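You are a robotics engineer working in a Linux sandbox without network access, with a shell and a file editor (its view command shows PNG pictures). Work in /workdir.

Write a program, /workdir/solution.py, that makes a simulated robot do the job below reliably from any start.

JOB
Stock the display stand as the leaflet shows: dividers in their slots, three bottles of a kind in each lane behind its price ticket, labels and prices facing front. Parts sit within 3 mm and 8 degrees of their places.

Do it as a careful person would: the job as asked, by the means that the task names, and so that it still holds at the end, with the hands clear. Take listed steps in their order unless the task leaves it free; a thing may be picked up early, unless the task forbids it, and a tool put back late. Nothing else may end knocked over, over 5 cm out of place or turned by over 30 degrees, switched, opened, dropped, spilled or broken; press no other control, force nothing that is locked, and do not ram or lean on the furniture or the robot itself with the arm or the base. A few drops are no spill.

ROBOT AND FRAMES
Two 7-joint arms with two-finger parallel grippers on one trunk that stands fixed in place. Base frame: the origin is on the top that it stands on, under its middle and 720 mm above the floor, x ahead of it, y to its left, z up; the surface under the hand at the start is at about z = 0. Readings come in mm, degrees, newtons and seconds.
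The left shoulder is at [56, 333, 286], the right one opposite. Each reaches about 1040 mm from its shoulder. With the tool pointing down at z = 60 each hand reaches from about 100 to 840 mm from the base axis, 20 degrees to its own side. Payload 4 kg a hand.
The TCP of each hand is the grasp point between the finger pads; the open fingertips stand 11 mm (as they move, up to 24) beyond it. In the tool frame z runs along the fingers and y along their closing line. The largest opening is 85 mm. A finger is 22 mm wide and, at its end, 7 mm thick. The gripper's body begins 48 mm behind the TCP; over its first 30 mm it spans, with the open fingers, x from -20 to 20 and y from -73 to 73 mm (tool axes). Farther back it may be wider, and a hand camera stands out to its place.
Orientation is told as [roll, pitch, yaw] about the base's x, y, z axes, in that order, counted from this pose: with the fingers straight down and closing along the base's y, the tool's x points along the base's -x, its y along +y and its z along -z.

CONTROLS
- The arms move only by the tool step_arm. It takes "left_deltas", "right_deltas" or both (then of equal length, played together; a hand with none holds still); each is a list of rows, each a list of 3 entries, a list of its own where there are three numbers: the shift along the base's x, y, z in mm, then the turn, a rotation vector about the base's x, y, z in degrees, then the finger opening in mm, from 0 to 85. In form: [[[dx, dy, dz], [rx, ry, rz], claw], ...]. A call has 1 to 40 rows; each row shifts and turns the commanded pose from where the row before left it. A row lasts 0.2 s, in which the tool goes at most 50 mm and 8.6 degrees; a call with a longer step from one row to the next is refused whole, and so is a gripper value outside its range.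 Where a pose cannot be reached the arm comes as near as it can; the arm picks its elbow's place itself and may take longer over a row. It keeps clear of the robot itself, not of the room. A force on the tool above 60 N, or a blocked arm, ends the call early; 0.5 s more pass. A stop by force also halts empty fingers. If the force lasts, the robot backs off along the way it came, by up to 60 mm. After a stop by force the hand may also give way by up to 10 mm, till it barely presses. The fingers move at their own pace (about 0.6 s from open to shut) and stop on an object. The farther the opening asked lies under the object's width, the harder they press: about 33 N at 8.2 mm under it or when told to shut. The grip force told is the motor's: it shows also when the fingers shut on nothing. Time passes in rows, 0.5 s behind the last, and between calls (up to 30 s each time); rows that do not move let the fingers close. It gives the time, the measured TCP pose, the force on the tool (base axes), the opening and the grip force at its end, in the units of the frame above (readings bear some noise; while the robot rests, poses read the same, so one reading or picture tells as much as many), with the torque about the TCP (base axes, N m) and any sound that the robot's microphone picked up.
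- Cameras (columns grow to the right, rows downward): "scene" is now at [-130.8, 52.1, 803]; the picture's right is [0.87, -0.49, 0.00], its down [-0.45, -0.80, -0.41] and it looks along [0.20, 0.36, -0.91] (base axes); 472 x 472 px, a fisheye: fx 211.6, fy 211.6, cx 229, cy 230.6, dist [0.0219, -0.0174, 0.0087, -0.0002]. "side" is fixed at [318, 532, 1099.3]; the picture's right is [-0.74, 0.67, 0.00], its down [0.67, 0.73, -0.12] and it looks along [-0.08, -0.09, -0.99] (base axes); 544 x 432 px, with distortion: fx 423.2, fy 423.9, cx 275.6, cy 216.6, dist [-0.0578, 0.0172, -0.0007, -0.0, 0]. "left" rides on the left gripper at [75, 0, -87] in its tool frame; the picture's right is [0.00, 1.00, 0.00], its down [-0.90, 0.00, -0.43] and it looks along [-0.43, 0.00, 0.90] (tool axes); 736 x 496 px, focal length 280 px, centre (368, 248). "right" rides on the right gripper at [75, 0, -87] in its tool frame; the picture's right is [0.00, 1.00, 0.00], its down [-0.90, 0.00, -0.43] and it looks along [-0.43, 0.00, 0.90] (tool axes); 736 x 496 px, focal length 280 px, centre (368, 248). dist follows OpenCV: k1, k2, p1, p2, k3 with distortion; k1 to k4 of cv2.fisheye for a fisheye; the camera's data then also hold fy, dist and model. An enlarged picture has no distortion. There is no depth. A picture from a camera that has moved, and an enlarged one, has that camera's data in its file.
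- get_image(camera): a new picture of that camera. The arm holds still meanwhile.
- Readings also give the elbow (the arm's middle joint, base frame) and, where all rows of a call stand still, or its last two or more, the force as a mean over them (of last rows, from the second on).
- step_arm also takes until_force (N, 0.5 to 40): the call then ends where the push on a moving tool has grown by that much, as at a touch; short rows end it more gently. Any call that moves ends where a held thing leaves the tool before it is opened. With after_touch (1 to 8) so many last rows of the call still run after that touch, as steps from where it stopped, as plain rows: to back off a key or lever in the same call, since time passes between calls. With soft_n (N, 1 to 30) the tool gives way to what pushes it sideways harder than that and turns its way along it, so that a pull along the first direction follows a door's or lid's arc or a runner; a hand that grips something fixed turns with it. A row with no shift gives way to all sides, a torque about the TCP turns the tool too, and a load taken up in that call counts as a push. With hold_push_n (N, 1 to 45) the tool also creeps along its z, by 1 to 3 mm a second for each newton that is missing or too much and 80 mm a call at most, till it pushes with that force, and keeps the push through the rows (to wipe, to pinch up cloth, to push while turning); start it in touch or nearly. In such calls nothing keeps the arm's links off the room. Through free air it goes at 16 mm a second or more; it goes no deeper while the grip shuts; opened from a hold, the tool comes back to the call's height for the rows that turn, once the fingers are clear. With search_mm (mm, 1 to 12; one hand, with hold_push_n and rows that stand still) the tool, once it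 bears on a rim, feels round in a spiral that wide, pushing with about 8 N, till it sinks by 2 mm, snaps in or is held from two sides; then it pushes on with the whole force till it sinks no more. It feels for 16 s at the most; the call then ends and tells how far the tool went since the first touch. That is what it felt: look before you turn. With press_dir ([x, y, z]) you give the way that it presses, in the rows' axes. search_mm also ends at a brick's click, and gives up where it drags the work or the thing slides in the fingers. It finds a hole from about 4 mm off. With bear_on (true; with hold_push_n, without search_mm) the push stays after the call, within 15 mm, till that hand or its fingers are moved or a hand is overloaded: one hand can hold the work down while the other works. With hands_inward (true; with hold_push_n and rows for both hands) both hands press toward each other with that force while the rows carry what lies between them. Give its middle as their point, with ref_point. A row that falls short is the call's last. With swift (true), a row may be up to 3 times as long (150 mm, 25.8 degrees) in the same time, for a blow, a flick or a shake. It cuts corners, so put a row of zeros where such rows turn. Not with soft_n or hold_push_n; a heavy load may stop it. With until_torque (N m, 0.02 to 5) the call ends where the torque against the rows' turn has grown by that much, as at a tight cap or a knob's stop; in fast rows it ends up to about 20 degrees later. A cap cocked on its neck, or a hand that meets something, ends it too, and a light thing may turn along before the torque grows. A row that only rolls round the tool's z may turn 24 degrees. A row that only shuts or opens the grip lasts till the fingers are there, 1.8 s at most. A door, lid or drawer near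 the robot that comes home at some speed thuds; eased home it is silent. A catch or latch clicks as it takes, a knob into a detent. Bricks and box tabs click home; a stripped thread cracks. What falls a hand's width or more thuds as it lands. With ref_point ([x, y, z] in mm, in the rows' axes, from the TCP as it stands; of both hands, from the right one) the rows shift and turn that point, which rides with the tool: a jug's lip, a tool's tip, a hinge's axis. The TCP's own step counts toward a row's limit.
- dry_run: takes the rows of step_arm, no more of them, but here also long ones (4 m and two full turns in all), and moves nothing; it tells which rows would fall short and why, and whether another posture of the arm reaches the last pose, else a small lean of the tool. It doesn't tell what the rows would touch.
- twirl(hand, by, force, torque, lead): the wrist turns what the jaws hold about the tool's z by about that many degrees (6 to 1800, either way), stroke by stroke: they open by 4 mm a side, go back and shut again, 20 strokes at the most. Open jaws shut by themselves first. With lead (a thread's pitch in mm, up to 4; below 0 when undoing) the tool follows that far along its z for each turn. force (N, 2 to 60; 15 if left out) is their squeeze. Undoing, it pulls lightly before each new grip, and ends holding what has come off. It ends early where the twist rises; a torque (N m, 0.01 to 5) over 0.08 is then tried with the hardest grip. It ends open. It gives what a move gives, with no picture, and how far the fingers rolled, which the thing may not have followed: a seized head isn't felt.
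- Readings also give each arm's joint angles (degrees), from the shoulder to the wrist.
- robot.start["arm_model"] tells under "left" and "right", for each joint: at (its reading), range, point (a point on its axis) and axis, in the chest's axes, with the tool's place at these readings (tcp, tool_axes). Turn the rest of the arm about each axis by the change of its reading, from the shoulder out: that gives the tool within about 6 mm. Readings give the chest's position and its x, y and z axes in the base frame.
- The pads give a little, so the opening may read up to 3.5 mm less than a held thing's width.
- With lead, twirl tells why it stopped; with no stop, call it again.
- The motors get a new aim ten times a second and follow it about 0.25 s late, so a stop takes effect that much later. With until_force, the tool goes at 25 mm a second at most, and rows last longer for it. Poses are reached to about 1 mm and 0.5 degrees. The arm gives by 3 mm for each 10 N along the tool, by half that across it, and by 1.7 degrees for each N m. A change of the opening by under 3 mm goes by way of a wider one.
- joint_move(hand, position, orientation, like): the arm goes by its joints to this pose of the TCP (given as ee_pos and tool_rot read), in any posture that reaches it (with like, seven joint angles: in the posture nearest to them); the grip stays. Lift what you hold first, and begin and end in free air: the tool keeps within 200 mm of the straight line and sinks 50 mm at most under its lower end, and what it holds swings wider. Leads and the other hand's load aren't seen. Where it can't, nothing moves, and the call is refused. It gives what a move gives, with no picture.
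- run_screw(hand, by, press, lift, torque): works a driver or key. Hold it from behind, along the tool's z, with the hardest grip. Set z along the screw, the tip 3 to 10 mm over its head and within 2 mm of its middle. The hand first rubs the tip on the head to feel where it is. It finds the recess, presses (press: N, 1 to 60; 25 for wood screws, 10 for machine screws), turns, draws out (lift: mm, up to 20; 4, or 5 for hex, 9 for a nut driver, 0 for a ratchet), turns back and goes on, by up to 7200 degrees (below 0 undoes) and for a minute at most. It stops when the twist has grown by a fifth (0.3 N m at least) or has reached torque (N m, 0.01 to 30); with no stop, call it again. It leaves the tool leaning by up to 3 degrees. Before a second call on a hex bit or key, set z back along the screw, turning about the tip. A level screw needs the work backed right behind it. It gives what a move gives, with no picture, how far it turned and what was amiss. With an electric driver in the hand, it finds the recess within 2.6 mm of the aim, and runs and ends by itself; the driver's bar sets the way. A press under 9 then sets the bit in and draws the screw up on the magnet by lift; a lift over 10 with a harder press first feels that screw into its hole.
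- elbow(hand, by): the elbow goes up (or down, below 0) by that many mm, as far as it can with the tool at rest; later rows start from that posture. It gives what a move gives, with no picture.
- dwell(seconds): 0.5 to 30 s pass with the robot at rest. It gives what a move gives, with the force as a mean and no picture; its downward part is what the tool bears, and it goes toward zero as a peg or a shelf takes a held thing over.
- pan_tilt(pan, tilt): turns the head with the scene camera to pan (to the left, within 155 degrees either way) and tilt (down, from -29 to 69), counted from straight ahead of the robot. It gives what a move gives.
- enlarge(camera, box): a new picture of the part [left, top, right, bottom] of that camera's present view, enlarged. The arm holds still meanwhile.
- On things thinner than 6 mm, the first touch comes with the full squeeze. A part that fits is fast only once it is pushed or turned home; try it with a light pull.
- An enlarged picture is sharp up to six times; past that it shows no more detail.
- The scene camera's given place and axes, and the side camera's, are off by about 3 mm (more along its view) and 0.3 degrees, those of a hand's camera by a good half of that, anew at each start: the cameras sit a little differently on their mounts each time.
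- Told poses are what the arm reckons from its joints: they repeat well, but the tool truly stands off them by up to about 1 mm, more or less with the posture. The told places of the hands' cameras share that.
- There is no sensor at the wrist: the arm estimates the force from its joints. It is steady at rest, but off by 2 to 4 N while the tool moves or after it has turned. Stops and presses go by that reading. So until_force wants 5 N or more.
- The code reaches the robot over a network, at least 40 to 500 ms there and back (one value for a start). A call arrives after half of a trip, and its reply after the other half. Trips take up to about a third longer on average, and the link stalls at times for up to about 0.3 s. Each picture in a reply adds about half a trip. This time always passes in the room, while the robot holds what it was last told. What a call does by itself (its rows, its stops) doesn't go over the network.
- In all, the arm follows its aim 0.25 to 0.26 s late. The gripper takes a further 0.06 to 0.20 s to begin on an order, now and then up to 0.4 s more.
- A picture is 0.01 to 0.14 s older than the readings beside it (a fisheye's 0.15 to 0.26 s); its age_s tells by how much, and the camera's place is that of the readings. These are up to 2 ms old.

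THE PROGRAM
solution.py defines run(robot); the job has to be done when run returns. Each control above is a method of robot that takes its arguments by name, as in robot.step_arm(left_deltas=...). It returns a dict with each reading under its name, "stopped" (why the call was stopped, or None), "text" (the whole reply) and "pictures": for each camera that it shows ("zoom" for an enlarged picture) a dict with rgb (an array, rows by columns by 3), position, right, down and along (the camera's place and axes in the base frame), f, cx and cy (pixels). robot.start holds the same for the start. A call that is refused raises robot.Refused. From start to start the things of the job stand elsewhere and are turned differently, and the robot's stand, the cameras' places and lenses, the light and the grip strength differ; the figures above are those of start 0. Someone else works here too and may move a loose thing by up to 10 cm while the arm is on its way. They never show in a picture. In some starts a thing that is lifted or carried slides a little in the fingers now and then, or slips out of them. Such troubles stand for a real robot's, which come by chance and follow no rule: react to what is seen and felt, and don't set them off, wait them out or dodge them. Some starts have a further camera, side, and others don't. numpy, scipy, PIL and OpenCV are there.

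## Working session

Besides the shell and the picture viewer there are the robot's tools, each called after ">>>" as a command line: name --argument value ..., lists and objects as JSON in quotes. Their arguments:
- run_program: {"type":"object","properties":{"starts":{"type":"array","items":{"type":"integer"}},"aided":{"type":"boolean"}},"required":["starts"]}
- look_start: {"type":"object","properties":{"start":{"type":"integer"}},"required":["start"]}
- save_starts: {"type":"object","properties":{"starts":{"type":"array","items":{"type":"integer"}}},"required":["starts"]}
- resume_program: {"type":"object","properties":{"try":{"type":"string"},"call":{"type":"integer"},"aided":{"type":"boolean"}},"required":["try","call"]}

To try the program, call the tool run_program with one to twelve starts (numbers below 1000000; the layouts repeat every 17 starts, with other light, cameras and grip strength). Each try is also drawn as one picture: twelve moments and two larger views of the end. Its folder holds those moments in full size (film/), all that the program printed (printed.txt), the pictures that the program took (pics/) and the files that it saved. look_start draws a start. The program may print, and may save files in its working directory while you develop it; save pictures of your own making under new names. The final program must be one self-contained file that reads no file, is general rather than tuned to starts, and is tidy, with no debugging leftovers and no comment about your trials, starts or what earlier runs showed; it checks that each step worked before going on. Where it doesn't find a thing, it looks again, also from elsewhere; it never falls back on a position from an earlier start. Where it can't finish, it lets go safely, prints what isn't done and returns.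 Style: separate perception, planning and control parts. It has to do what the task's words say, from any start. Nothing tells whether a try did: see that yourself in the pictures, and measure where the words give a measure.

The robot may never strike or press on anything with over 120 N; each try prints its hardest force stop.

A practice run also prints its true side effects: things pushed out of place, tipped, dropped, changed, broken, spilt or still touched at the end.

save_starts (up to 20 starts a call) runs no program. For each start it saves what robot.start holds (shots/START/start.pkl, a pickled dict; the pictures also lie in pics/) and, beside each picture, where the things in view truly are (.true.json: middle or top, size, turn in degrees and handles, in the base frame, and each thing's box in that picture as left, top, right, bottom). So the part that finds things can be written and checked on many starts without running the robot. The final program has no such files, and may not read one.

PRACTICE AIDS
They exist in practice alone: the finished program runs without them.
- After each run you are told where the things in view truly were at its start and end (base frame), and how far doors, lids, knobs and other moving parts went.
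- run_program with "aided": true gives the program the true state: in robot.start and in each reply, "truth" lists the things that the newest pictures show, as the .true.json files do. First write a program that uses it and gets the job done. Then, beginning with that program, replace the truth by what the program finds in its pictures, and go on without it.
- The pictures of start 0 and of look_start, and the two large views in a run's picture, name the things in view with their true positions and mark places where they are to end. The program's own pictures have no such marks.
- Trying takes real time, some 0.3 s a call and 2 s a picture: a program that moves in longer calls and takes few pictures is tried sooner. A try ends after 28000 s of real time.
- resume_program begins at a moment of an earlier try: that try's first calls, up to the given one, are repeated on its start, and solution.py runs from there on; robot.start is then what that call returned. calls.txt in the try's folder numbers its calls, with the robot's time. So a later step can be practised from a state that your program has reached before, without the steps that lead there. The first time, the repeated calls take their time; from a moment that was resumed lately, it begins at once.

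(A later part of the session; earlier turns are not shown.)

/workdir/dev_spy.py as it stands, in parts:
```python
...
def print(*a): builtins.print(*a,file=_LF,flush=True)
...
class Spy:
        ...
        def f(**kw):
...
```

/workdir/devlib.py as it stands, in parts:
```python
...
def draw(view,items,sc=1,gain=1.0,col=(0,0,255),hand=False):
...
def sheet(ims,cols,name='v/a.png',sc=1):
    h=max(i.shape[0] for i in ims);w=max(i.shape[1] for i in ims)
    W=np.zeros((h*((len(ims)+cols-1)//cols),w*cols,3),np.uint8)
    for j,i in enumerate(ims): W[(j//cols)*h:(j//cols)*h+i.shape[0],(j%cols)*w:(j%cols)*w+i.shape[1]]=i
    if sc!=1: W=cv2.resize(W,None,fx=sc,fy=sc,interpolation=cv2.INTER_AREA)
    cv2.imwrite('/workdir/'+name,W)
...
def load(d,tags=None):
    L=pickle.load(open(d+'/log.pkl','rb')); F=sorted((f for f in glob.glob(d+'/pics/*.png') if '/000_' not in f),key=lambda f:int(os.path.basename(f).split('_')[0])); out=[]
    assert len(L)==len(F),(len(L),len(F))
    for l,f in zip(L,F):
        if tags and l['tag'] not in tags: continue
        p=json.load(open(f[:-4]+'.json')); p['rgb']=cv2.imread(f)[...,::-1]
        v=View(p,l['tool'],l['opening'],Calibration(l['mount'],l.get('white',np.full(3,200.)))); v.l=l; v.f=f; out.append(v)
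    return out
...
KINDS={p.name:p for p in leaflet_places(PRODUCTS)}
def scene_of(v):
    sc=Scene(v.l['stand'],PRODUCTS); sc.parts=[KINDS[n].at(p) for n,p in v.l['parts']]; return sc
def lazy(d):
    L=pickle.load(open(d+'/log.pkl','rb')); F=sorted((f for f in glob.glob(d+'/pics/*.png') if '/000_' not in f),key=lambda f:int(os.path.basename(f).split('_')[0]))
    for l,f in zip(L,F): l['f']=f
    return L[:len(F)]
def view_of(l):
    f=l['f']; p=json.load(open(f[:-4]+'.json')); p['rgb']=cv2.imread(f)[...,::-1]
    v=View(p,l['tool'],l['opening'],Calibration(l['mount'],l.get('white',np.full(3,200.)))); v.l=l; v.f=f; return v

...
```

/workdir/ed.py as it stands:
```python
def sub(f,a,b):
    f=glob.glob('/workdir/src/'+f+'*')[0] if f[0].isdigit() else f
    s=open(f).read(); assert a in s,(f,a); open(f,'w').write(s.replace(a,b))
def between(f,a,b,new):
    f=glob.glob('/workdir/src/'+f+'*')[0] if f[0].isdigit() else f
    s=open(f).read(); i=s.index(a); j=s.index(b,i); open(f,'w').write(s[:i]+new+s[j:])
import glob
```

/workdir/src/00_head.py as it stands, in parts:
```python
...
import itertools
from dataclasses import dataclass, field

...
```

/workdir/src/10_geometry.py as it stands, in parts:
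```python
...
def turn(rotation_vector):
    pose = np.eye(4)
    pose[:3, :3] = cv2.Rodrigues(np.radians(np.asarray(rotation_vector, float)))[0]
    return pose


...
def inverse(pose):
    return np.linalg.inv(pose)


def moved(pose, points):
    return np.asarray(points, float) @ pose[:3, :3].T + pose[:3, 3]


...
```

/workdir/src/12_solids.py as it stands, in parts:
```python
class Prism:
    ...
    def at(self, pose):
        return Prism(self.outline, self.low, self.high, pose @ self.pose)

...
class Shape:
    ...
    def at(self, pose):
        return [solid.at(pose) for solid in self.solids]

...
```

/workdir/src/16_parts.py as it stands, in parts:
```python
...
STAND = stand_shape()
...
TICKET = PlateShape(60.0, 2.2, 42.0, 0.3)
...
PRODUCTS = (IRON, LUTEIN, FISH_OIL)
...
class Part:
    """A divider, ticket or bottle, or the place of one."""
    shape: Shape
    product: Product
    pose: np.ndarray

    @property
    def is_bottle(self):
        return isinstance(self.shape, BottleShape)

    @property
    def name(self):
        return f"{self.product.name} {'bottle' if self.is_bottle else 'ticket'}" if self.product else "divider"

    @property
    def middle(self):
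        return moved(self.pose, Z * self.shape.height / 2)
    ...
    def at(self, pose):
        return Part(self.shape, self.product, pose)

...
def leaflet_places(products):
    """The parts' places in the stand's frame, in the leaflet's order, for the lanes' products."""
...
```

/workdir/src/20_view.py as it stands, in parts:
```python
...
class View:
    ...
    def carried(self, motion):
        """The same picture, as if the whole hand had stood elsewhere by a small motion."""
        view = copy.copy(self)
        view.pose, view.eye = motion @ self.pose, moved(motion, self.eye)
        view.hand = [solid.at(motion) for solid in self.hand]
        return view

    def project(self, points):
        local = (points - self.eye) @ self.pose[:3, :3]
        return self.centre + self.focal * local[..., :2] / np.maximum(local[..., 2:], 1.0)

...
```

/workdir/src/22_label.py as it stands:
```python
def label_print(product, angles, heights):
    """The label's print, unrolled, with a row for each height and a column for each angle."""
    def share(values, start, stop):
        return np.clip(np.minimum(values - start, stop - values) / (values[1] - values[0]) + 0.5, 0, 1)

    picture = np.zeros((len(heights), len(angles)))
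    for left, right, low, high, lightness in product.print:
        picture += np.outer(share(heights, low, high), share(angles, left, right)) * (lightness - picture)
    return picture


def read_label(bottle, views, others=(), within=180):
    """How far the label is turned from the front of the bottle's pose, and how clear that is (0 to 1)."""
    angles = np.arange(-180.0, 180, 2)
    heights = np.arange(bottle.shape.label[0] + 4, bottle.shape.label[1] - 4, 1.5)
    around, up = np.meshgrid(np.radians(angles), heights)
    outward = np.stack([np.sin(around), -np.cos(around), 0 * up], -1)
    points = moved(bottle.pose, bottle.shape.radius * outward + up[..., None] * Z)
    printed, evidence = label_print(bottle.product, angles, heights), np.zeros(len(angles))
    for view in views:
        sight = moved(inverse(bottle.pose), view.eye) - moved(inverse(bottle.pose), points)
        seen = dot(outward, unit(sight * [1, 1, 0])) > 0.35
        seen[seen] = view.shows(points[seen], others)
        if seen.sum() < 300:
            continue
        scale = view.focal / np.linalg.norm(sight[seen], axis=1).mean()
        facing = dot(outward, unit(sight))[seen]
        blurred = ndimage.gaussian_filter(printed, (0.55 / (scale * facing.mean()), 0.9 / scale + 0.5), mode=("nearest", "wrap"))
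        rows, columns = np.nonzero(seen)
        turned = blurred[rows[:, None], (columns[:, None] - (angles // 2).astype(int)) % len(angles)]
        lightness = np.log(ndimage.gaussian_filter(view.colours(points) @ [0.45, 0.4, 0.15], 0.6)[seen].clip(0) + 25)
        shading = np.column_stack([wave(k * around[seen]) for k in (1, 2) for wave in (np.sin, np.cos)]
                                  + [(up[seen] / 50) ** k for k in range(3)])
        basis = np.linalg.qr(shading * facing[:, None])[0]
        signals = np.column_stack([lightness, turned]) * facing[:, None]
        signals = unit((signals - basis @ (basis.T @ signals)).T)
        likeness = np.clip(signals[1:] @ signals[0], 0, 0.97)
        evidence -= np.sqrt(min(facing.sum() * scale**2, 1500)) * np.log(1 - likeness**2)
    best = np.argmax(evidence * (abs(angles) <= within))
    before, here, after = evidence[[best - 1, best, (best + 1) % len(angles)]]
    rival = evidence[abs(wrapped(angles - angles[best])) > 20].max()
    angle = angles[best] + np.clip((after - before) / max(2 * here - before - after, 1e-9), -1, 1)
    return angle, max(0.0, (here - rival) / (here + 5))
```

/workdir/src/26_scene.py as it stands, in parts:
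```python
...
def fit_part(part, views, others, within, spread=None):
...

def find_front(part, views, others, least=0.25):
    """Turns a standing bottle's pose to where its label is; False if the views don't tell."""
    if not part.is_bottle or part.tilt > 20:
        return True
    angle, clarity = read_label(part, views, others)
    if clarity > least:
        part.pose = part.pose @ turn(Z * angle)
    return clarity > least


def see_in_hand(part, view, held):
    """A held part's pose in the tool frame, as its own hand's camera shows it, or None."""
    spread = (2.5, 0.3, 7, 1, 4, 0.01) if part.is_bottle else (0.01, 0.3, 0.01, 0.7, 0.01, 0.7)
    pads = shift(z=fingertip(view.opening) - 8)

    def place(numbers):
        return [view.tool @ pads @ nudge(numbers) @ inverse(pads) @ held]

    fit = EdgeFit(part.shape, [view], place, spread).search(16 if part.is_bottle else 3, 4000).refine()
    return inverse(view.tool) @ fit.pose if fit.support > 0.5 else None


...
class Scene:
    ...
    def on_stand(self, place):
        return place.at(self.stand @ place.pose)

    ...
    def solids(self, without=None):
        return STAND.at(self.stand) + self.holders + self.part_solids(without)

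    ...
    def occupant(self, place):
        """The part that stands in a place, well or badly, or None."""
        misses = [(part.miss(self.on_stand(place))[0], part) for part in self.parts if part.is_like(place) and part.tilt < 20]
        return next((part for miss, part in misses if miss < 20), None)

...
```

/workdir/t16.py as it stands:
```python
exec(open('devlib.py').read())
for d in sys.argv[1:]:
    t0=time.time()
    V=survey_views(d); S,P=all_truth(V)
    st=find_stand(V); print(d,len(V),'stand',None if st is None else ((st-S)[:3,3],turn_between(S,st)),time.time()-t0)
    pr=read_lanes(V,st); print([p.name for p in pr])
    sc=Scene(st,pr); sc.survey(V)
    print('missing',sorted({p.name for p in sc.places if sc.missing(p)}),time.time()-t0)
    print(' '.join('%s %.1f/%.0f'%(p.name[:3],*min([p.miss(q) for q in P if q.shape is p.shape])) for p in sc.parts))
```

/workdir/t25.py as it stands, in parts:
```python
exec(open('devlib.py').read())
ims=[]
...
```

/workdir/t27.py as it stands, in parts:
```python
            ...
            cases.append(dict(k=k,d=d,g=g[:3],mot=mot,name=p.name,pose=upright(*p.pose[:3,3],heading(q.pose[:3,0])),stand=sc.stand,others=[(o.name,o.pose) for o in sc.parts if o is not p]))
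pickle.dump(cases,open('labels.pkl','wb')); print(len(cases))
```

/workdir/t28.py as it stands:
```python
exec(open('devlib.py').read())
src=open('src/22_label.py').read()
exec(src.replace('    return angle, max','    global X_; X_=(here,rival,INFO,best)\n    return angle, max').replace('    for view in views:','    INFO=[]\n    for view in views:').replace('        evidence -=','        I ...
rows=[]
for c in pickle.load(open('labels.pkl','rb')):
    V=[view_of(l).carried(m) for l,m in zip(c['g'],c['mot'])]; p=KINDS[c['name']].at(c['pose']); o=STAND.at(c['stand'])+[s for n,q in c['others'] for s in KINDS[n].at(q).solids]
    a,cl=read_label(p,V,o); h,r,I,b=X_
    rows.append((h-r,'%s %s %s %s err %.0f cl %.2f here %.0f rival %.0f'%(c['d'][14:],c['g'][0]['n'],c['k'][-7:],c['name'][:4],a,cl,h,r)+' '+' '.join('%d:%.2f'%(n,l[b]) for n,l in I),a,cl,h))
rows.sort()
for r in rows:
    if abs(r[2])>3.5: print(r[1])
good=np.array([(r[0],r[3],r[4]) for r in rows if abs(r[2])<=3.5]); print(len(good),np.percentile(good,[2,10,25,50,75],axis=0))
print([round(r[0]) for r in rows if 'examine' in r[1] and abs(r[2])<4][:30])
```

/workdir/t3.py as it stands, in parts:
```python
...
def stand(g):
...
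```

```bash
cd /workdir && (timeout 500 python3 t28.py > o1.txt 2>&1 &) ; timeout 500 python3 t16.py runs/010_start0 runs/010_start13; sleep 20; cat o1.txt
```

```text
runs/010_start0 16 stand (array([-0.25,  0.5 ,  0.  ]), array([0.  , 0.  , 0.23])) 8.21573281288147
['iron', 'lutein', 'fish oil']
missing ['fish oil bottle'] 48.012306451797485
iro 3.6/8 fis 3.7/10 iro 4.9/13 lut 1.8/2 iro 4.4/1 lut 163.8/67 lut 2.2/133 div 1.8/0 div 1.5/0 div 1.3/0 div 3.9/0 iro 3.6/1 lut 1.0/1 fis 4.8/1
runs/010_start13 16 stand (array([-1.42,  2.43,  0.  ]), array([0.  , 0.  , 0.28])) 3.270138740539551
['iron', 'lutein', 'fish oil']
missing [] 23.447277307510376
fis 1.4/1 fis 1.9/3 iro 1.7/2 iro 1.5/3 iro 1.7/1 lut 136.3/118 lut 1.7/1 fis 1.1/0 lut 1.1/2 div 3.1/0 div 2.6/0 div 1.5/0 div 7.4/1 iro 4.2/0 lut 1.8/1 fis 3.7/1
13 614 inspect fish err -19 cl 0.01 here 5 rival 5 884:0.51 419:0.00 947:0.00
0 829 inspect lute err 146 cl 0.01 here 12 rival 12 913:0.60 586:0.03 1688:0.20
4 578 inspect iron err -54 cl 0.01 here 9 rival 9 1971:0.57 550:0.13
7 461 inspect fish err -171 cl 0.02 here 7 rival 7 443:0.58 1322:0.00
0 829 inspect fish err 95 cl 0.04 here 2 rival 2 1288:0.33
13 532 inspect iron err -162 cl 0.04 here 4 rival 4 1496:0.18 734:0.38 701:0.16
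7 532 inspect fish err -62 cl 0.04 here 5 rival 5 491:0.01 1306:0.49
4 493 inspect fish err 13 cl 0.05 here 3 rival 3 390:0.15 694:0.47
13 767 inspect iron err -38 cl 0.03 here 10 rival 9 2110:0.42 781:0.00 651:0.42
13 727 inspect iron err -95 cl 0.04 here 9 rival 8 1672:0.34 769:0.00 658:0.53
0 795 examine fish err -18 cl 0.04 here 8 rival 8 707:0.31 693:0.13 689:0.30
7 383 inspect fish err -67 cl 0.06 here 4 rival 4 1607:0.12 1338:0.41
13 767 inspect fish err -138 cl 0.07 here 3 rival 2 567:0.30 1260:0.24
0 606 inspect fish err -23 cl 0.09 here 2 rival 1 1253:0.37
0 762 inspect fish err 140 cl 0.06 here 6 rival 5 330:0.60 1177:0.00
13 767 inspect fish err 24 cl 0.08 here 4 rival 3 318:0.19 921:0.47
7 608 inspect iron err 152 cl 0.06 here 7 rival 7 1988:0.23 669:0.51
13 684 inspect lute err 8 cl 0.08 here 5 rival 4 1025:0.44 1485:0.08
0 762 inspect iron err -83 cl 0.08 here 9 rival 8 2054:0.50 877:0.20
13 460 examine iron err 85 cl 0.08 here 7 rival 6 2481:0.41 1564:0.00 2161:0.10
13 767 inspect fish err 81 cl 0.08 here 9 rival 7 1581:0.47 1182:0.00
0 569 inspect fish err -27 cl 0.11 here 6 rival 5 361:0.12 1196:0.56
0 655 inspect fish err -31 cl 0.17 here 3 rival 2 1200:0.37
7 532 inspect iron err 74 cl 0.06 here 19 rival 17 1587:0.00 2647:0.23 747:0.74
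7 563 inspect fish err 39 cl 0.14 here 6 rival 4 458:0.00 1316:0.50
13 614 inspect iron err 178 cl 0.09 here 11 rival 10 900:0.86 683:0.38 607:0.00
4 659 inspect iron err -8 cl 0.09 here 13 rival 11 1091:0.18 513:0.00 347:0.80
0 829 inspect iron err -75 cl 0.13 here 8 rival 6 2137:0.42 881:0.26
13 684 inspect fish err 23 cl 0.17 here 5 rival 3 312:0.00 948:0.53
4 746 inspect iron err -115 cl 0.12 here 10 rival 8 1892:0.50 670:0.19
4 504 examine fish err 24 cl 0.09 here 15 rival 13 540:0.44 739:0.19 1103:0.36
4 533 inspect iron err -94 cl 0.13 here 9 rival 7 1360:0.61 590:0.00 345:0.25
13 614 inspect fish err 80 cl 0.11 here 13 rival 11 845:0.36 1547:0.49 663:0.03
7 608 inspect fish err -171 cl 0.18 here 6 rival 4 432:0.55 1260:0.00
13 806 examine lute err -30 cl 0.14 here 9 rival 7 1063:0.00 848:0.46
13 727 inspect iron err -100 cl 0.14 here 10 rival 8 1775:0.00 738:0.36 871:0.49
13 614 inspect iron err -99 cl 0.17 here 8 rival 6 653:0.01 933:0.54
0 524 inspect iron err -18 cl 0.18 here 8 rival 6 1760:0.61
0 762 inspect lute err -50 cl 0.19 here 7 rival 5 983:0.00 553:0.11 1708:0.43
0 829 inspect iron err -44 cl 0.18 here 9 rival 6 2156:0.49 649:0.25
13 684 inspect iron err 85 cl 0.15 here 11 rival 9 1892:0.00 659:0.61 381:0.00
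13 532 inspect iron err -102 cl 0.15 here 12 rival 10 1309:0.35 2671:0.07 1180:0.52
4 578 inspect fish err 95 cl 0.22 here 6 rival 4 1524:0.40 1064:0.20
4 493 inspect iron err 74 cl 0.17 here 10 rival 8 2048:0.00 435:0.28 323:0.73
13 449 inspect iron err -77 cl 0.17 here 11 rival 8 1672:0.69 681:0.00 662:0.20
13 727 inspect fish err -25 cl 0.22 here 8 rival 5 919:0.64
4 746 inspect iron err -49 cl 0.22 here 8 rival 5 2066:0.50 594:0.00
0 829 inspect fish err 142 cl 0.29 here 5 rival 2 422:0.52 962:0.00
13 532 inspect fish err -4 cl 0.21 here 9 rival 6 441:0.58 835:0.53
0 655 inspect iron err 120 cl 0.27 here 7 rival 4 2004:0.48
0 524 inspect fish err -28 cl 0.35 here 4 rival 1 1174:0.44
4 746 inspect fish err 165 cl 0.35 here 7 rival 3 377:0.56
0 606 inspect iron err -144 cl 0.27 here 11 rival 6 2078:0.16 401:0.74
13 727 inspect fish err 145 cl 0.33 here 9 rival 4 390:0.65 512:0.00 983:0.05
13 767 inspect lute err 98 cl 0.34 here 10 rival 5 769:0.61 1761:0.00
7 563 inspect iron err 75 cl 0.18 here 23 rival 18 1485:0.00 2625:0.21 765:0.75
4 613 inspect iron err -6 cl 0.29 here 16 rival 10 1936:0.54 780:0.00 539:0.66
0 762 inspect fish err -30 cl 0.51 here 7 rival 1 1216:0.59
0 569 inspect iron err -137 cl 0.33 here 14 rival 7 1980:0.55 492:0.56
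7 461 inspect iron err -132 cl 0.37 here 12 rival 6 2112:0.61
13 614 inspect fish err -180 cl 0.44 here 10 rival 3 943:0.00 543:0.57 952:0.11
7 574 examine iron err -81 cl 0.29 here 19 rival 12 1773:0.41 1073:0.13 1343:0.50
4 589 examine fish err -17 cl 0.44 here 13 rival 5 1561:0.14 1145:0.52
7 472 examine iron err -76 cl 0.45 here 14 rival 5 1972:0.02 1886:0.43 1901:0.39
7 532 inspect fish err 4 cl 0.50 here 13 rival 4 1613:0.51 1263:0.45
7 563 inspect iron err -140 cl 0.51 here 13 rival 4 1973:0.63 663:0.37 433:0.00
7 769 inspect iron err 75 cl 0.35 here 28 rival 16 640:0.25 1057:0.47 777:0.75
4 659 inspect fish err 177 cl 0.57 here 21 rival 6 437:0.81 1271:0.00
143 [[ 0.67  0.06  3.99]
 [ 2.51  0.18  7.32]
 [ 7.54  0.39 14.02]
 [15.33  0.53 24.73]
 [27.36  0.69 34.33]]
[2, 3, 3, 4, 6, 7, 8, 8, 9, 10, 11, 13, 17, 17, 17, 17, 19, 19, 20, 20, 21, 23, 23, 24, 25, 25, 26, 26, 27, 28]
```

```bash
cd /workdir && cat > t29.py <<'EOF'
exec(open('devlib.py').read())
src=open('src/22_label.py').read()
exec(src.replace('    return angle, max','    global X_; X_=(here,rival,INFO,best)\n    return angle, max').replace('    for view in views:','    INFO=[]\n    for view in views:').replace('        evidence -=','        INFO.append((seen.sum(),likeness,facing.mean(),scale))\n        evidence -='))
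for c in pickle.load(open('labels.pkl','rb')):
    p=KINDS[c['name']].at(c['pose']); loc=moved(inverse(c['stand']),p.middle); ins=(abs(loc[:2])<110).all()
    ys=[moved(inverse(c['stand']),q[:3,3]) for n,q in c['others'] if 'bottle' in n]
    front=not any(abs(y[0]-loc[0])<20 and -110<y[1]<loc[1] for y in ys)
    if c['k']=='examine':
        if ins: continue
    elif not front: continue
    V=[view_of(l).carried(m) for l,m in zip(c['g'],c['mot'])];  o=STAND.at(c['stand'])+[s for n,q in c['others'] for s in KINDS[n].at(q).solids]
    if ins: V=V[1:2]
    a,cl=read_label(p,V,o); h,r,I,b=X_
    print('%s %s %s %s y%.0f err %.0f ev %.0f here %.0f'%(c['k'][-7:],c['name'][:4],c['d'][14:],c['g'][0]['n'],loc[1]*ins,a,h-r,h)+' '+' '.join('%d:%.2f f%.2f s%.1f'%(n,l[b],f,s) for n,l,f,s in I))
EOF
python3 t29.py | sort; grep -n "surveyed" runs/010_start0/log.txt
```

```text
examine fish 0 423 y0 err 2 ev 36 here 44 1708:0.82 f0.42 s2.6
examine fish 0 503 y-0 err -2 ev 50 here 64 1708:0.90 f0.39 s2.7
examine fish 0 740 y0 err 0 ev 29 here 43 1680:0.82 f0.37 s3.1
examine fish 1 384 y-0 err 1 ev 20 here 33 1708:0.76 f0.42 s2.6
examine fish 1 580 y0 err -0 ev 17 here 33 1708:0.76 f0.42 s2.6
examine fish 13 322 y0 err 0 ev 19 here 34 1708:0.76 f0.41 s2.5
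examine fish 13 511 y0 err -1 ev 10 here 13 1708:0.53 f0.39 s2.6
examine fish 13 593 y0 err -1 ev 35 here 46 1708:0.84 f0.42 s2.5
examine fish 4 392 y0 err 0 ev 25 here 39 1708:0.80 f0.41 s2.7
examine fish 4 470 y0 err -1 ev 21 here 33 1708:0.76 f0.42 s2.6
examine fish 4 720 y-0 err -0 ev 33 here 39 1708:0.80 f0.39 s2.6
examine fish 7 362 y0 err 1 ev 19 here 30 1708:0.73 f0.42 s2.8
examine fish 7 440 y-0 err -1 ev 46 here 53 1680:0.86 f0.40 s2.6
examine fish 7 697 y-0 err -1 ev 39 here 51 1708:0.86 f0.41 s3.1
examine iron 0 377 y0 err -0 ev 33 here 39 2684:0.80 f0.41 s2.4
examine iron 0 457 y0 err 0 ev 51 here 56 2684:0.87 f0.41 s2.4
examine iron 0 695 y-0 err -0 ev 38 here 42 2640:0.81 f0.40 s2.5
examine iron 1 255 y0 err -0 ev 52 here 56 2728:0.87 f0.41 s2.4
examine iron 1 338 y-0 err -1 ev 32 here 37 2684:0.78 f0.41 s2.4
examine iron 1 450 y0 err -0 ev 53 here 59 2684:0.89 f0.42 s2.4
examine iron 1 534 y0 err 0 ev 43 here 52 2671:0.86 f0.42 s2.4
examine iron 13 276 y0 err -0 ev 51 here 56 2684:0.87 f0.43 s2.5
examine iron 13 386 y0 err -0 ev 46 here 49 2684:0.85 f0.40 s2.5
examine iron 13 545 y0 err -2 ev 23 here 26 1747:0.70 f0.40 s2.6
examine iron 4 346 y0 err -0 ev 50 here 55 2622:0.87 f0.42 s2.4
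examine iron 4 424 y0 err -0 ev 29 here 34 2684:0.76 f0.39 s2.5
examine iron 4 670 y-0 err -0 ev 24 here 27 1677:0.71 f0.40 s2.4
examine iron 7 316 y0 err 0 ev 30 here 41 2728:0.81 f0.42 s2.4
examine iron 7 394 y-0 err -1 ev 43 here 48 2558:0.84 f0.42 s2.4
examine iron 7 649 y-0 err -1 ev 49 here 55 2684:0.87 f0.42 s2.4
examine lute 0 480 y0 err -2 ev 20 here 26 2257:0.70 f0.39 s2.6
examine lute 0 717 y-0 err -2 ev 17 here 24 2257:0.68 f0.41 s2.7
examine lute 1 361 y-0 err -1 ev 26 here 33 2294:0.76 f0.47 s2.6
examine lute 13 488 y0 err -0 ev 6 here 9 2257:0.45 f0.43 s2.9
examine lute 13 570 y0 err 1 ev 11 here 16 2257:0.57 f0.40 s3.1
examine lute 4 447 y-0 err -0 ev 27 here 34 2294:0.77 f0.42 s2.5
examine lute 4 694 y0 err 0 ev 23 here 30 2257:0.73 f0.41 s2.6
examine lute 7 417 y-0 err -0 ev 39 here 41 2257:0.81 f0.40 s2.8
examine lute 7 672 y-0 err -1 ev 37 here 40 2257:0.80 f0.40 s2.6
inspect fish 0 444 y59 err -171 ev 1 here 1 1355:0.22 f0.59 s1.0
inspect fish 0 524 y5 err 1 ev 7 here 9 1265:0.50 f0.52 s1.2
inspect fish 0 569 y3 err 1 ev 4 here 6 1229:0.42 f0.55 s1.1
inspect fish 0 606 y4 err 3 ev 6 here 8 1226:0.49 f0.54 s1.2
inspect fish 0 655 y3 err 0 ev 4 here 6 1248:0.41 f0.55 s1.2
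inspect fish 0 762 y-55 err -1 ev 5 here 8 1010:0.49 f0.50 s1.3
inspect fish 0 829 y-55 err -1 ev 4 here 8 1007:0.48 f0.49 s1.3
inspect fish 1 405 y62 err 0 ev 1 here 6 1764:0.38 f0.55 s1.4
inspect fish 1 436 y61 err 2 ev 1 here 7 1701:0.41 f0.57 s1.4
inspect fish 1 520 y61 err 21 ev 1 here 6 1752:0.40 f0.58 s1.1
inspect fish 13 343 y60 err -0 ev 4 here 7 1792:0.41 f0.55 s1.4
inspect fish 13 375 y60 err 0 ev 4 here 7 1787:0.39 f0.60 s1.3
inspect fish 13 449 y60 err 0 ev 8 here 14 1792:0.59 f0.55 s1.0
inspect fish 13 532 y4 err 1 ev 7 here 11 1764:0.50 f0.50 s1.3
inspect fish 13 614 y-51 err 80 ev 2 here 10 1547:0.49 f0.40 s1.8
inspect fish 13 684 y-54 err 0 ev 3 here 5 1525:0.33 f0.45 s1.8
inspect fish 13 727 y-54 err 2 ev 3 here 12 1337:0.58 f0.39 s1.3
inspect fish 13 767 y-54 err 81 ev 2 here 9 1581:0.47 f0.37 s1.4
inspect fish 4 413 y61 err -0 ev 2 here 4 1659:0.31 f0.58 s1.3
inspect fish 4 493 y4 err 3 ev 6 here 14 1674:0.55 f0.49 s1.5
inspect fish 4 578 y48 err 93 ev 2 here 6 1524:0.41 f0.54 s1.1
inspect fish 4 613 y-7 err 1 ev 5 here 14 1736:0.55 f0.45 s1.6
inspect fish 4 659 y4 err 2 ev 5 here 16 1641:0.58 f0.50 s1.6
inspect fish 4 746 y-55 err -2 ev 4 here 6 1527:0.39 f0.39 s1.8
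inspect fish 7 383 y59 err 0 ev 1 here 3 1607:0.27 f0.58 s1.3
inspect fish 7 461 y4 err 1 ev 0 here 4 1577:0.31 f0.51 s1.2
inspect fish 7 532 y4 err 4 ev 6 here 8 1613:0.51 f0.38 s1.1
inspect fish 7 563 y4 err 2 ev 4 here 7 1682:0.46 f0.37 s1.1
inspect fish 7 608 y4 err 2 ev 2 here 5 1571:0.37 f0.51 s1.2
inspect fish 7 769 y4 err 2 ev 4 here 7 1708:0.44 f0.42 s1.3
inspect iron 0 444 y57 err 0 ev 31 here 38 2798:0.79 f0.53 s1.1
inspect iron 0 524 y4 err 0 ev 35 here 40 2684:0.80 f0.43 s1.4
inspect iron 0 569 y4 err 1 ev 32 here 37 2728:0.79 f0.46 s1.3
inspect iron 0 606 y3 err -0 ev 34 here 40 2728:0.80 f0.45 s1.4
inspect iron 0 655 y3 err -0 ev 34 here 39 2728:0.80 f0.46 s1.4
inspect iron 0 762 y-51 err -0 ev 36 here 40 2559:0.80 f0.37 s1.5
inspect iron 0 829 y-51 err -0 ev 40 here 44 2495:0.82 f0.34 s1.5
inspect iron 1 405 y57 err 1 ev 17 here 21 2663:0.65 f0.58 s1.4
inspect iron 1 436 y57 err 1 ev 20 here 26 2816:0.70 f0.56 s1.5
inspect iron 1 520 y58 err 1 ev 17 here 23 2781:0.67 f0.59 s1.1
inspect iron 13 343 y58 err -0 ev 22 here 28 2790:0.71 f0.56 s1.5
inspect iron 13 375 y58 err 0 ev 25 here 31 2854:0.74 f0.60 s1.4
inspect iron 13 532 y3 err 1 ev 2 here 5 2671:0.34 f0.54 s1.2
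inspect iron 13 614 y-50 err 0 ev 18 here 27 2560:0.71 f0.40 s1.8
inspect iron 13 684 y-50 err 0 ev 26 here 31 2547:0.74 f0.46 s1.8
inspect iron 13 727 y-50 err 1 ev 15 here 22 2495:0.66 f0.41 s1.3
inspect iron 13 767 y-50 err 1 ev 13 here 22 2561:0.66 f0.40 s1.4
inspect iron 4 413 y57 err 1 ev 18 here 25 2816:0.69 f0.55 s1.4
inspect iron 4 493 y5 err 1 ev 16 here 23 2648:0.67 f0.49 s1.6
inspect iron 4 533 y5 err 0 ev 14 here 21 2607:0.65 f0.50 s1.6
inspect iron 4 578 y5 err 0 ev 24 here 28 2728:0.72 f0.44 s1.3
inspect iron 4 613 y5 err -0 ev 10 here 16 2678:0.58 f0.51 s1.5
inspect iron 4 659 y5 err 1 ev 18 here 23 2620:0.67 f0.49 s1.6
inspect iron 4 746 y-50 err 1 ev 20 here 22 2625:0.66 f0.39 s1.8
inspect iron 7 383 y57 err 0 ev 20 here 24 2816:0.68 f0.55 s1.4
inspect iron 7 461 y3 err 0 ev 15 here 20 2728:0.64 f0.48 s1.3
inspect iron 7 532 y3 err 1 ev 11 here 17 2647:0.62 f0.37 s1.1
inspect iron 7 563 y3 err 2 ev 11 here 17 2625:0.62 f0.38 s1.1
inspect iron 7 608 y3 err 1 ev 16 here 22 2728:0.66 f0.48 s1.3
inspect iron 7 769 y-50 err 0 ev 6 here 11 2416:0.49 f0.38 s1.4
inspect lute 0 524 y3 err -3 ev 21 here 28 2202:0.72 f0.47 s1.3
inspect lute 0 569 y3 err -3 ev 22 here 28 2169:0.72 f0.50 s1.2
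inspect lute 0 606 y3 err -2 ev 21 here 27 2206:0.71 f0.49 s1.3
inspect lute 0 655 y3 err -4 ev 20 here 26 2212:0.70 f0.50 s1.3
inspect lute 0 762 y-49 err -3 ev 19 here 24 2031:0.67 f0.44 s1.4
inspect lute 0 829 y-49 err -2 ev 22 here 27 2050:0.71 f0.41 s1.4
inspect lute 1 405 y60 err -2 ev 15 here 21 2368:0.65 f0.55 s1.4
inspect lute 1 436 y55 err -0 ev 17 here 22 2368:0.66 f0.54 s1.5
inspect lute 1 520 y55 err -1 ev 13 here 18 2368:0.61 f0.57 s1.2
inspect lute 13 532 y3 err -1 ev 19 here 24 2331:0.68 f0.50 s1.3
inspect lute 13 614 y-49 err 0 ev 6 here 10 2220:0.48 f0.37 s1.8
inspect lute 13 684 y-49 err -0 ev 10 here 13 2280:0.54 f0.43 s1.8
inspect lute 13 727 y-49 err 0 ev 6 here 9 2220:0.46 f0.36 s1.3
inspect lute 13 767 y-49 err -0 ev 5 here 8 2220:0.43 f0.36 s1.4
inspect lute 4 493 y3 err -0 ev 22 here 26 2294:0.70 f0.47 s1.6
inspect lute 4 533 y3 err -1 ev 24 here 29 2331:0.73 f0.47 s1.6
inspect lute 4 578 y3 err -2 ev 19 here 23 2294:0.67 f0.43 s1.3
inspect lute 4 613 y3 err -1 ev 21 here 26 2331:0.70 f0.46 s1.6
inspect lute 4 659 y3 err -1 ev 23 here 27 2294:0.71 f0.47 s1.6
inspect lute 4 746 y-50 err -1 ev 13 here 16 2220:0.58 f0.36 s1.8
inspect lute 7 461 y2 err -1 ev 23 here 28 2331:0.72 f0.47 s1.3
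inspect lute 7 532 y2 err 0 ev 13 here 16 2220:0.63 f0.34 s1.2
inspect lute 7 563 y2 err 0 ev 13 here 16 2257:0.63 f0.34 s1.2
inspect lute 7 608 y2 err -1 ev 24 here 29 2331:0.73 f0.47 s1.3
inspect lute 7 769 y-49 err 0 ev 10 here 13 2183:0.55 f0.30 s1.4
```

```bash
cd /workdir && cat > e2.py <<'EOF'
exec(open('ed.py').read())
# labels
sub('22','''    """How far the label is turned from the front of the bottle's pose, and how clear that is (0 to 1)."""''','''    """How far the label is turned from the front of the bottle's pose, and how clear that is (CLEAR is enough)."""''')
sub('22','return angle, max(0.0, (here - rival) / (here + 5))','return angle, here - rival')
sub('22','def label_print(','CLEAR = 6.0\n\n\ndef label_print(')
sub('16','''    """A divider, ticket or bottle, or the place of one."""''','''    """A divider, ticket or bottle, or the place of one. clarity tells how well a bottle's label was read."""''')
sub('16','''    pose: np.ndarray

    @property
    def is_bottle''','''    pose: np.ndarray
    clarity: float = 0.0

    @property
    def is_bottle''')
sub('16','return Part(self.shape, self.product, pose)','return Part(self.shape, self.product, pose, self.clarity)')
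between('26','def find_front(','def see_in_hand','''def find_front(bottle, views, others):
    """Turns a standing bottle's pose to where its label is, unless that is known better already."""
    angle, clarity = read_label(bottle, views, others)
    if clarity > min(bottle.clarity, CLEAR if abs(angle) < 20 else 2.5 * CLEAR):
        bottle.pose, bottle.clarity = bottle.pose @ turn(Z * angle), max(clarity, bottle.clarity * (abs(angle) < 20))


''')
sub('00','from dataclasses import dataclass, field','from dataclasses import dataclass')
EOF
python3 e2.py; grep -n "field(" src/*.py; grep -n "INSPECT" -A1 runs/011_start7/log.txt | head -12; grep -n "INSPECT" -A1 runs/011_start13/log.txt | head -12
```

```text
70:INSPECT [212 457s cpu62] True 0.0/0 0.0/0 0.0/0 0.0/0 - - - - - - - - - - - - 
71-   true 0.7/0 0.8/0 0.5/0 0.4/0 - - - - - - - - - - - -
--
119:INSPECT [309 654s cpu66] True 0.0/0 0.0/0 0.0/0 0.0/0 0.0/0 0.0/0 0.0/0 - - - - - - - - - 
120-   true 0.7/0 0.8/0 0.5/0 0.4/0 1.3/0 3.4/1 0.6/0 - - - - - - - - -
--
161:INSPECT [389 790s cpu72] True 0.0/0 0.0/0 0.0/0 0.0/0 0.0/0 0.0/0 0.0/0 0.6/0 0.7/2 1.8/0 - - - - - - 
162-   true 0.7/0 0.8/0 0.5/0 0.4/0 1.3/0 3.4/1 0.6/0 0.8/0 - 1.4/1 - - - - - -
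--
204:INSPECT [467 922s cpu78] True 0.0/0 0.0/0 0.0/0 0.0/0 0.0/0 0.0/0 0.0/0 0.8/132 0.5/24 1.4/0 1.4/0 1.1/1 0.5/0 - - - 
205-   true 0.7/0 0.8/0 0.5/0 0.4/0 1.3/0 3.4/1 0.6/0 0.8/0 - 1.0/1 1.5/0 1.5/0 0.4/0 - - -
--
59:INSPECT [170 320s cpu34] True 0.0/0 0.0/0 0.0/0 0.0/0 - - - - - - - - - - - - 
60-   true 0.9/0 0.7/0 1.5/0 1.4/0 - - - - - - - - - - - -
--
111:INSPECT [271 507s cpu38] True 0.0/0 0.0/0 0.0/0 0.0/0 0.0/0 0.0/0 0.0/0 - - - - - - - - - 
112-   true 0.2/0 1.1/0 1.1/0 1.2/0 2.4/1 1.2/1 1.5/0 - - - - - - - - -
--
153:INSPECT [349 634s cpu45] True 0.0/0 0.0/0 0.0/0 0.0/0 0.0/0 0.0/0 0.0/0 0.7/1 1.7/1 2.7/0 - - - - - - 
154-   true 0.2/0 1.1/0 1.1/0 1.2/0 2.4/1 1.2/1 1.5/0 1.2/1 - 2.1/0 - - - - - -
--
171:INSPECT [381 677s cpu47] True 0.0/0 0.0/0 0.0/0 0.0/0 2.2/8 0.0/0 0.0/0 0.8/1 1.6/1 2.2/0 - - - - - - 
172-   true 0.2/0 1.1/0 1.1/0 1.2/0 2.4/1 1.2/1 1.5/0 1.2/1 - 2.2/0 - - - - - -
--
```

```bash
cd /workdir && cat > t30.py <<'EOF'
exec(open('devlib.py').read())
ims=[]
for d,n in (('runs/011_start7',309),('runs/011_start13',271),('runs/011_start0',0),('runs/011_start1',0),('runs/011_start4',0)):
    L=lazy(d); I=[l for l in L if l['tag'].endswith('inspect')]
    k=next(k for k in range(0,len(I),3) if sum('ticket' in p.name for p in map(scene_of(view_of(I[k])).occupant,leaflet_places(PRODUCTS)) if p)==3)
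    V=[view_of(l) for l in I[k:k+3]]; sc=scene_of(V[0])
    V=[f.views[0].carried(sc.stand@inverse(f.pose)) for f in map(sc._fit_stand,V)]
    print(d,I[k]['n'],[(t['centre'],t['tilt']) for t in V[1].l['truth'] if 'ticket' in t['name']])
    for place in sc.places[4:7]:
        p=sc.occupant(place); o=sc.solids(p); p.pose=sc.on_stand(place).pose
        fit = fit_part(p, V, o, 10, (0.3, 0.2, 4, 1.0, 2, 0.15))
        f2 = fit_part(p, V, o, 12, (1.5, 0.2, 4, 1.0, 6, 0.15))
        home = fit_part(p, V, o, 2, (0.5, 0.3, 0.1, 1.5, 0.05, 0.15))
        print('  ',p.name,'old',fit.numbers.round(1),'%.2f n%.0f'%(fit.support,fit.count),'new',f2.numbers.round(1),'%.2f'%f2.support,'home %.2f'%home.support)
    if n:
        for v in V:
            im=draw(v,[(TICKET,sc.on_stand(pl).pose) for pl in sc.places[4:7]],2,1.3); u=(v.project(moved(sc.stand,[0,-96,35]))*2).astype(int)
            ims.append(im[max(0,u[1]-250):u[1]+250,max(0,u[0]-300):u[0]+300])
sheet(ims,3)
EOF
python3 t30.py
```

```text
runs/011_start7 303 [([279.0, 433.0, 35.0], 0), ([272.0, 363.0, 40.0], 9), ([267.0, 299.0, 35.0], 0)]
   iron ticket old [ 0.3 -0.   0.1 -0.3  0.2  0. ] 0.97 n198 new [ 1.   0.   0.1 -0.2 -0.1  0. ] 0.97 home 0.99
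   lutein ticket old [ 0.  -0.1  2.8  0.7 -2.6 -0. ] 0.69 n259 new [ 3.7 -0.1  4.5  0.7 -8.3  0. ] 0.89 home 0.65
   fish oil ticket old [-0.   0.1 -1.8 -1.  -0.4 -0. ] 0.99 n150 new [ 0.   0.1 -1.8 -1.1 -0.5 -0. ] 0.99 home 0.99
runs/011_start13 264 [([194.0, 82.0, 39.0], 9), ([265.0, 74.0, 35.0], 0), ([333.0, 68.0, 35.0], 0)]
   iron ticket old [ 0.  -0.   2.1  0.5  1.8 -0. ] 0.56 n204 new [-2.7 -0.1  4.3  1.1  8.1 -0. ] 0.87 home 0.61
   lutein ticket old [-0.  -0.1 -3.6  0.5  0.9 -0. ] 0.86 n264 new [ 1.  -0.1 -3.6  0.6  1.1  0. ] 0.83 home 0.90
   fish oil ticket old [ 0.1 -0.  -4.1 -0.8  0.1 -0. ] 0.69 n267 new [ 0.6  0.1 -4.1 -0.7  0.1 -0. ] 0.70 home 0.84
runs/011_start0 364 [([198.0, 425.0, 35.0], 0), ([198.0, 356.0, 35.0], 0), ([197.0, 290.0, 35.0], 0)]
   iron ticket old [ 0.3 -0.2 -0.5  0.7  0.4  0. ] 0.98 n253 new [ 0.7 -0.2 -0.4  0.7  0.2  0. ] 1.00 home 0.98
   lutein ticket old [ 0.3 -0.  -0.7  0.6  0.5 -0. ] 0.97 n269 new [ 0.7 -0.1 -0.7  0.6  0.1  0. ] 0.97 home 0.98
   fish oil ticket old [-0.2  0.  -3.4 -0.1 -0.5 -0. ] 0.84 n236 new [-0.7 -0.  -3.3 -0.2  0.1 -0. ] 0.78 home 0.90
runs/011_start1 244 [([266.0, 114.0, 35.0], 0), ([265.0, 47.0, 35.0], 0), ([264.0, -22.0, 35.0], 0)]
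   iron ticket old [ 0.1 -0.1 -0.3  0.4 -0.   0. ] 0.83 n271 new [ 0.2 -0.1 -0.3  0.4 -0.   0. ] 0.83 home 0.83
   lutein ticket old [-0.3 -0.1 -3.5  1.1 -0.4 -0. ] 0.87 n261 new [-0.8 -0.2 -3.6  1.  -0.3 -0. ] 0.95 home 0.78
   fish oil ticket old [ 0.1 -0.2 -3.7  1.  -0.  -0. ] 0.97 n256 new [ 0.2 -0.2 -3.7  1.1 -0.1 -0. ] 0.96 home 0.79
runs/011_start4 335 [([205.0, -73.0, 35.0], 0), ([209.0, -141.0, 35.0], 0), ([213.0, -210.0, 35.0], 3)]
   iron ticket old [-0.1 -0.2 -2.2  1.7 -0.  -0. ] 0.83 n263 new [-0.8 -0.2 -2.2  1.5  0.   0. ] 0.88 home 0.81
   lutein ticket old [ 0.  -0.  -3.9  0.1 -0.   0. ] 0.76 n260 new [ 0.  -0.  -3.9  0.1 -0.1  0. ] 0.77 home 0.78
   fish oil ticket old [ 0.1  0.3 -3.7 -3.  -0.   0. ] 0.93 n257 new [ 0.7  0.3 -3.7 -3.   0.   0. ] 0.87 home 0.85
```

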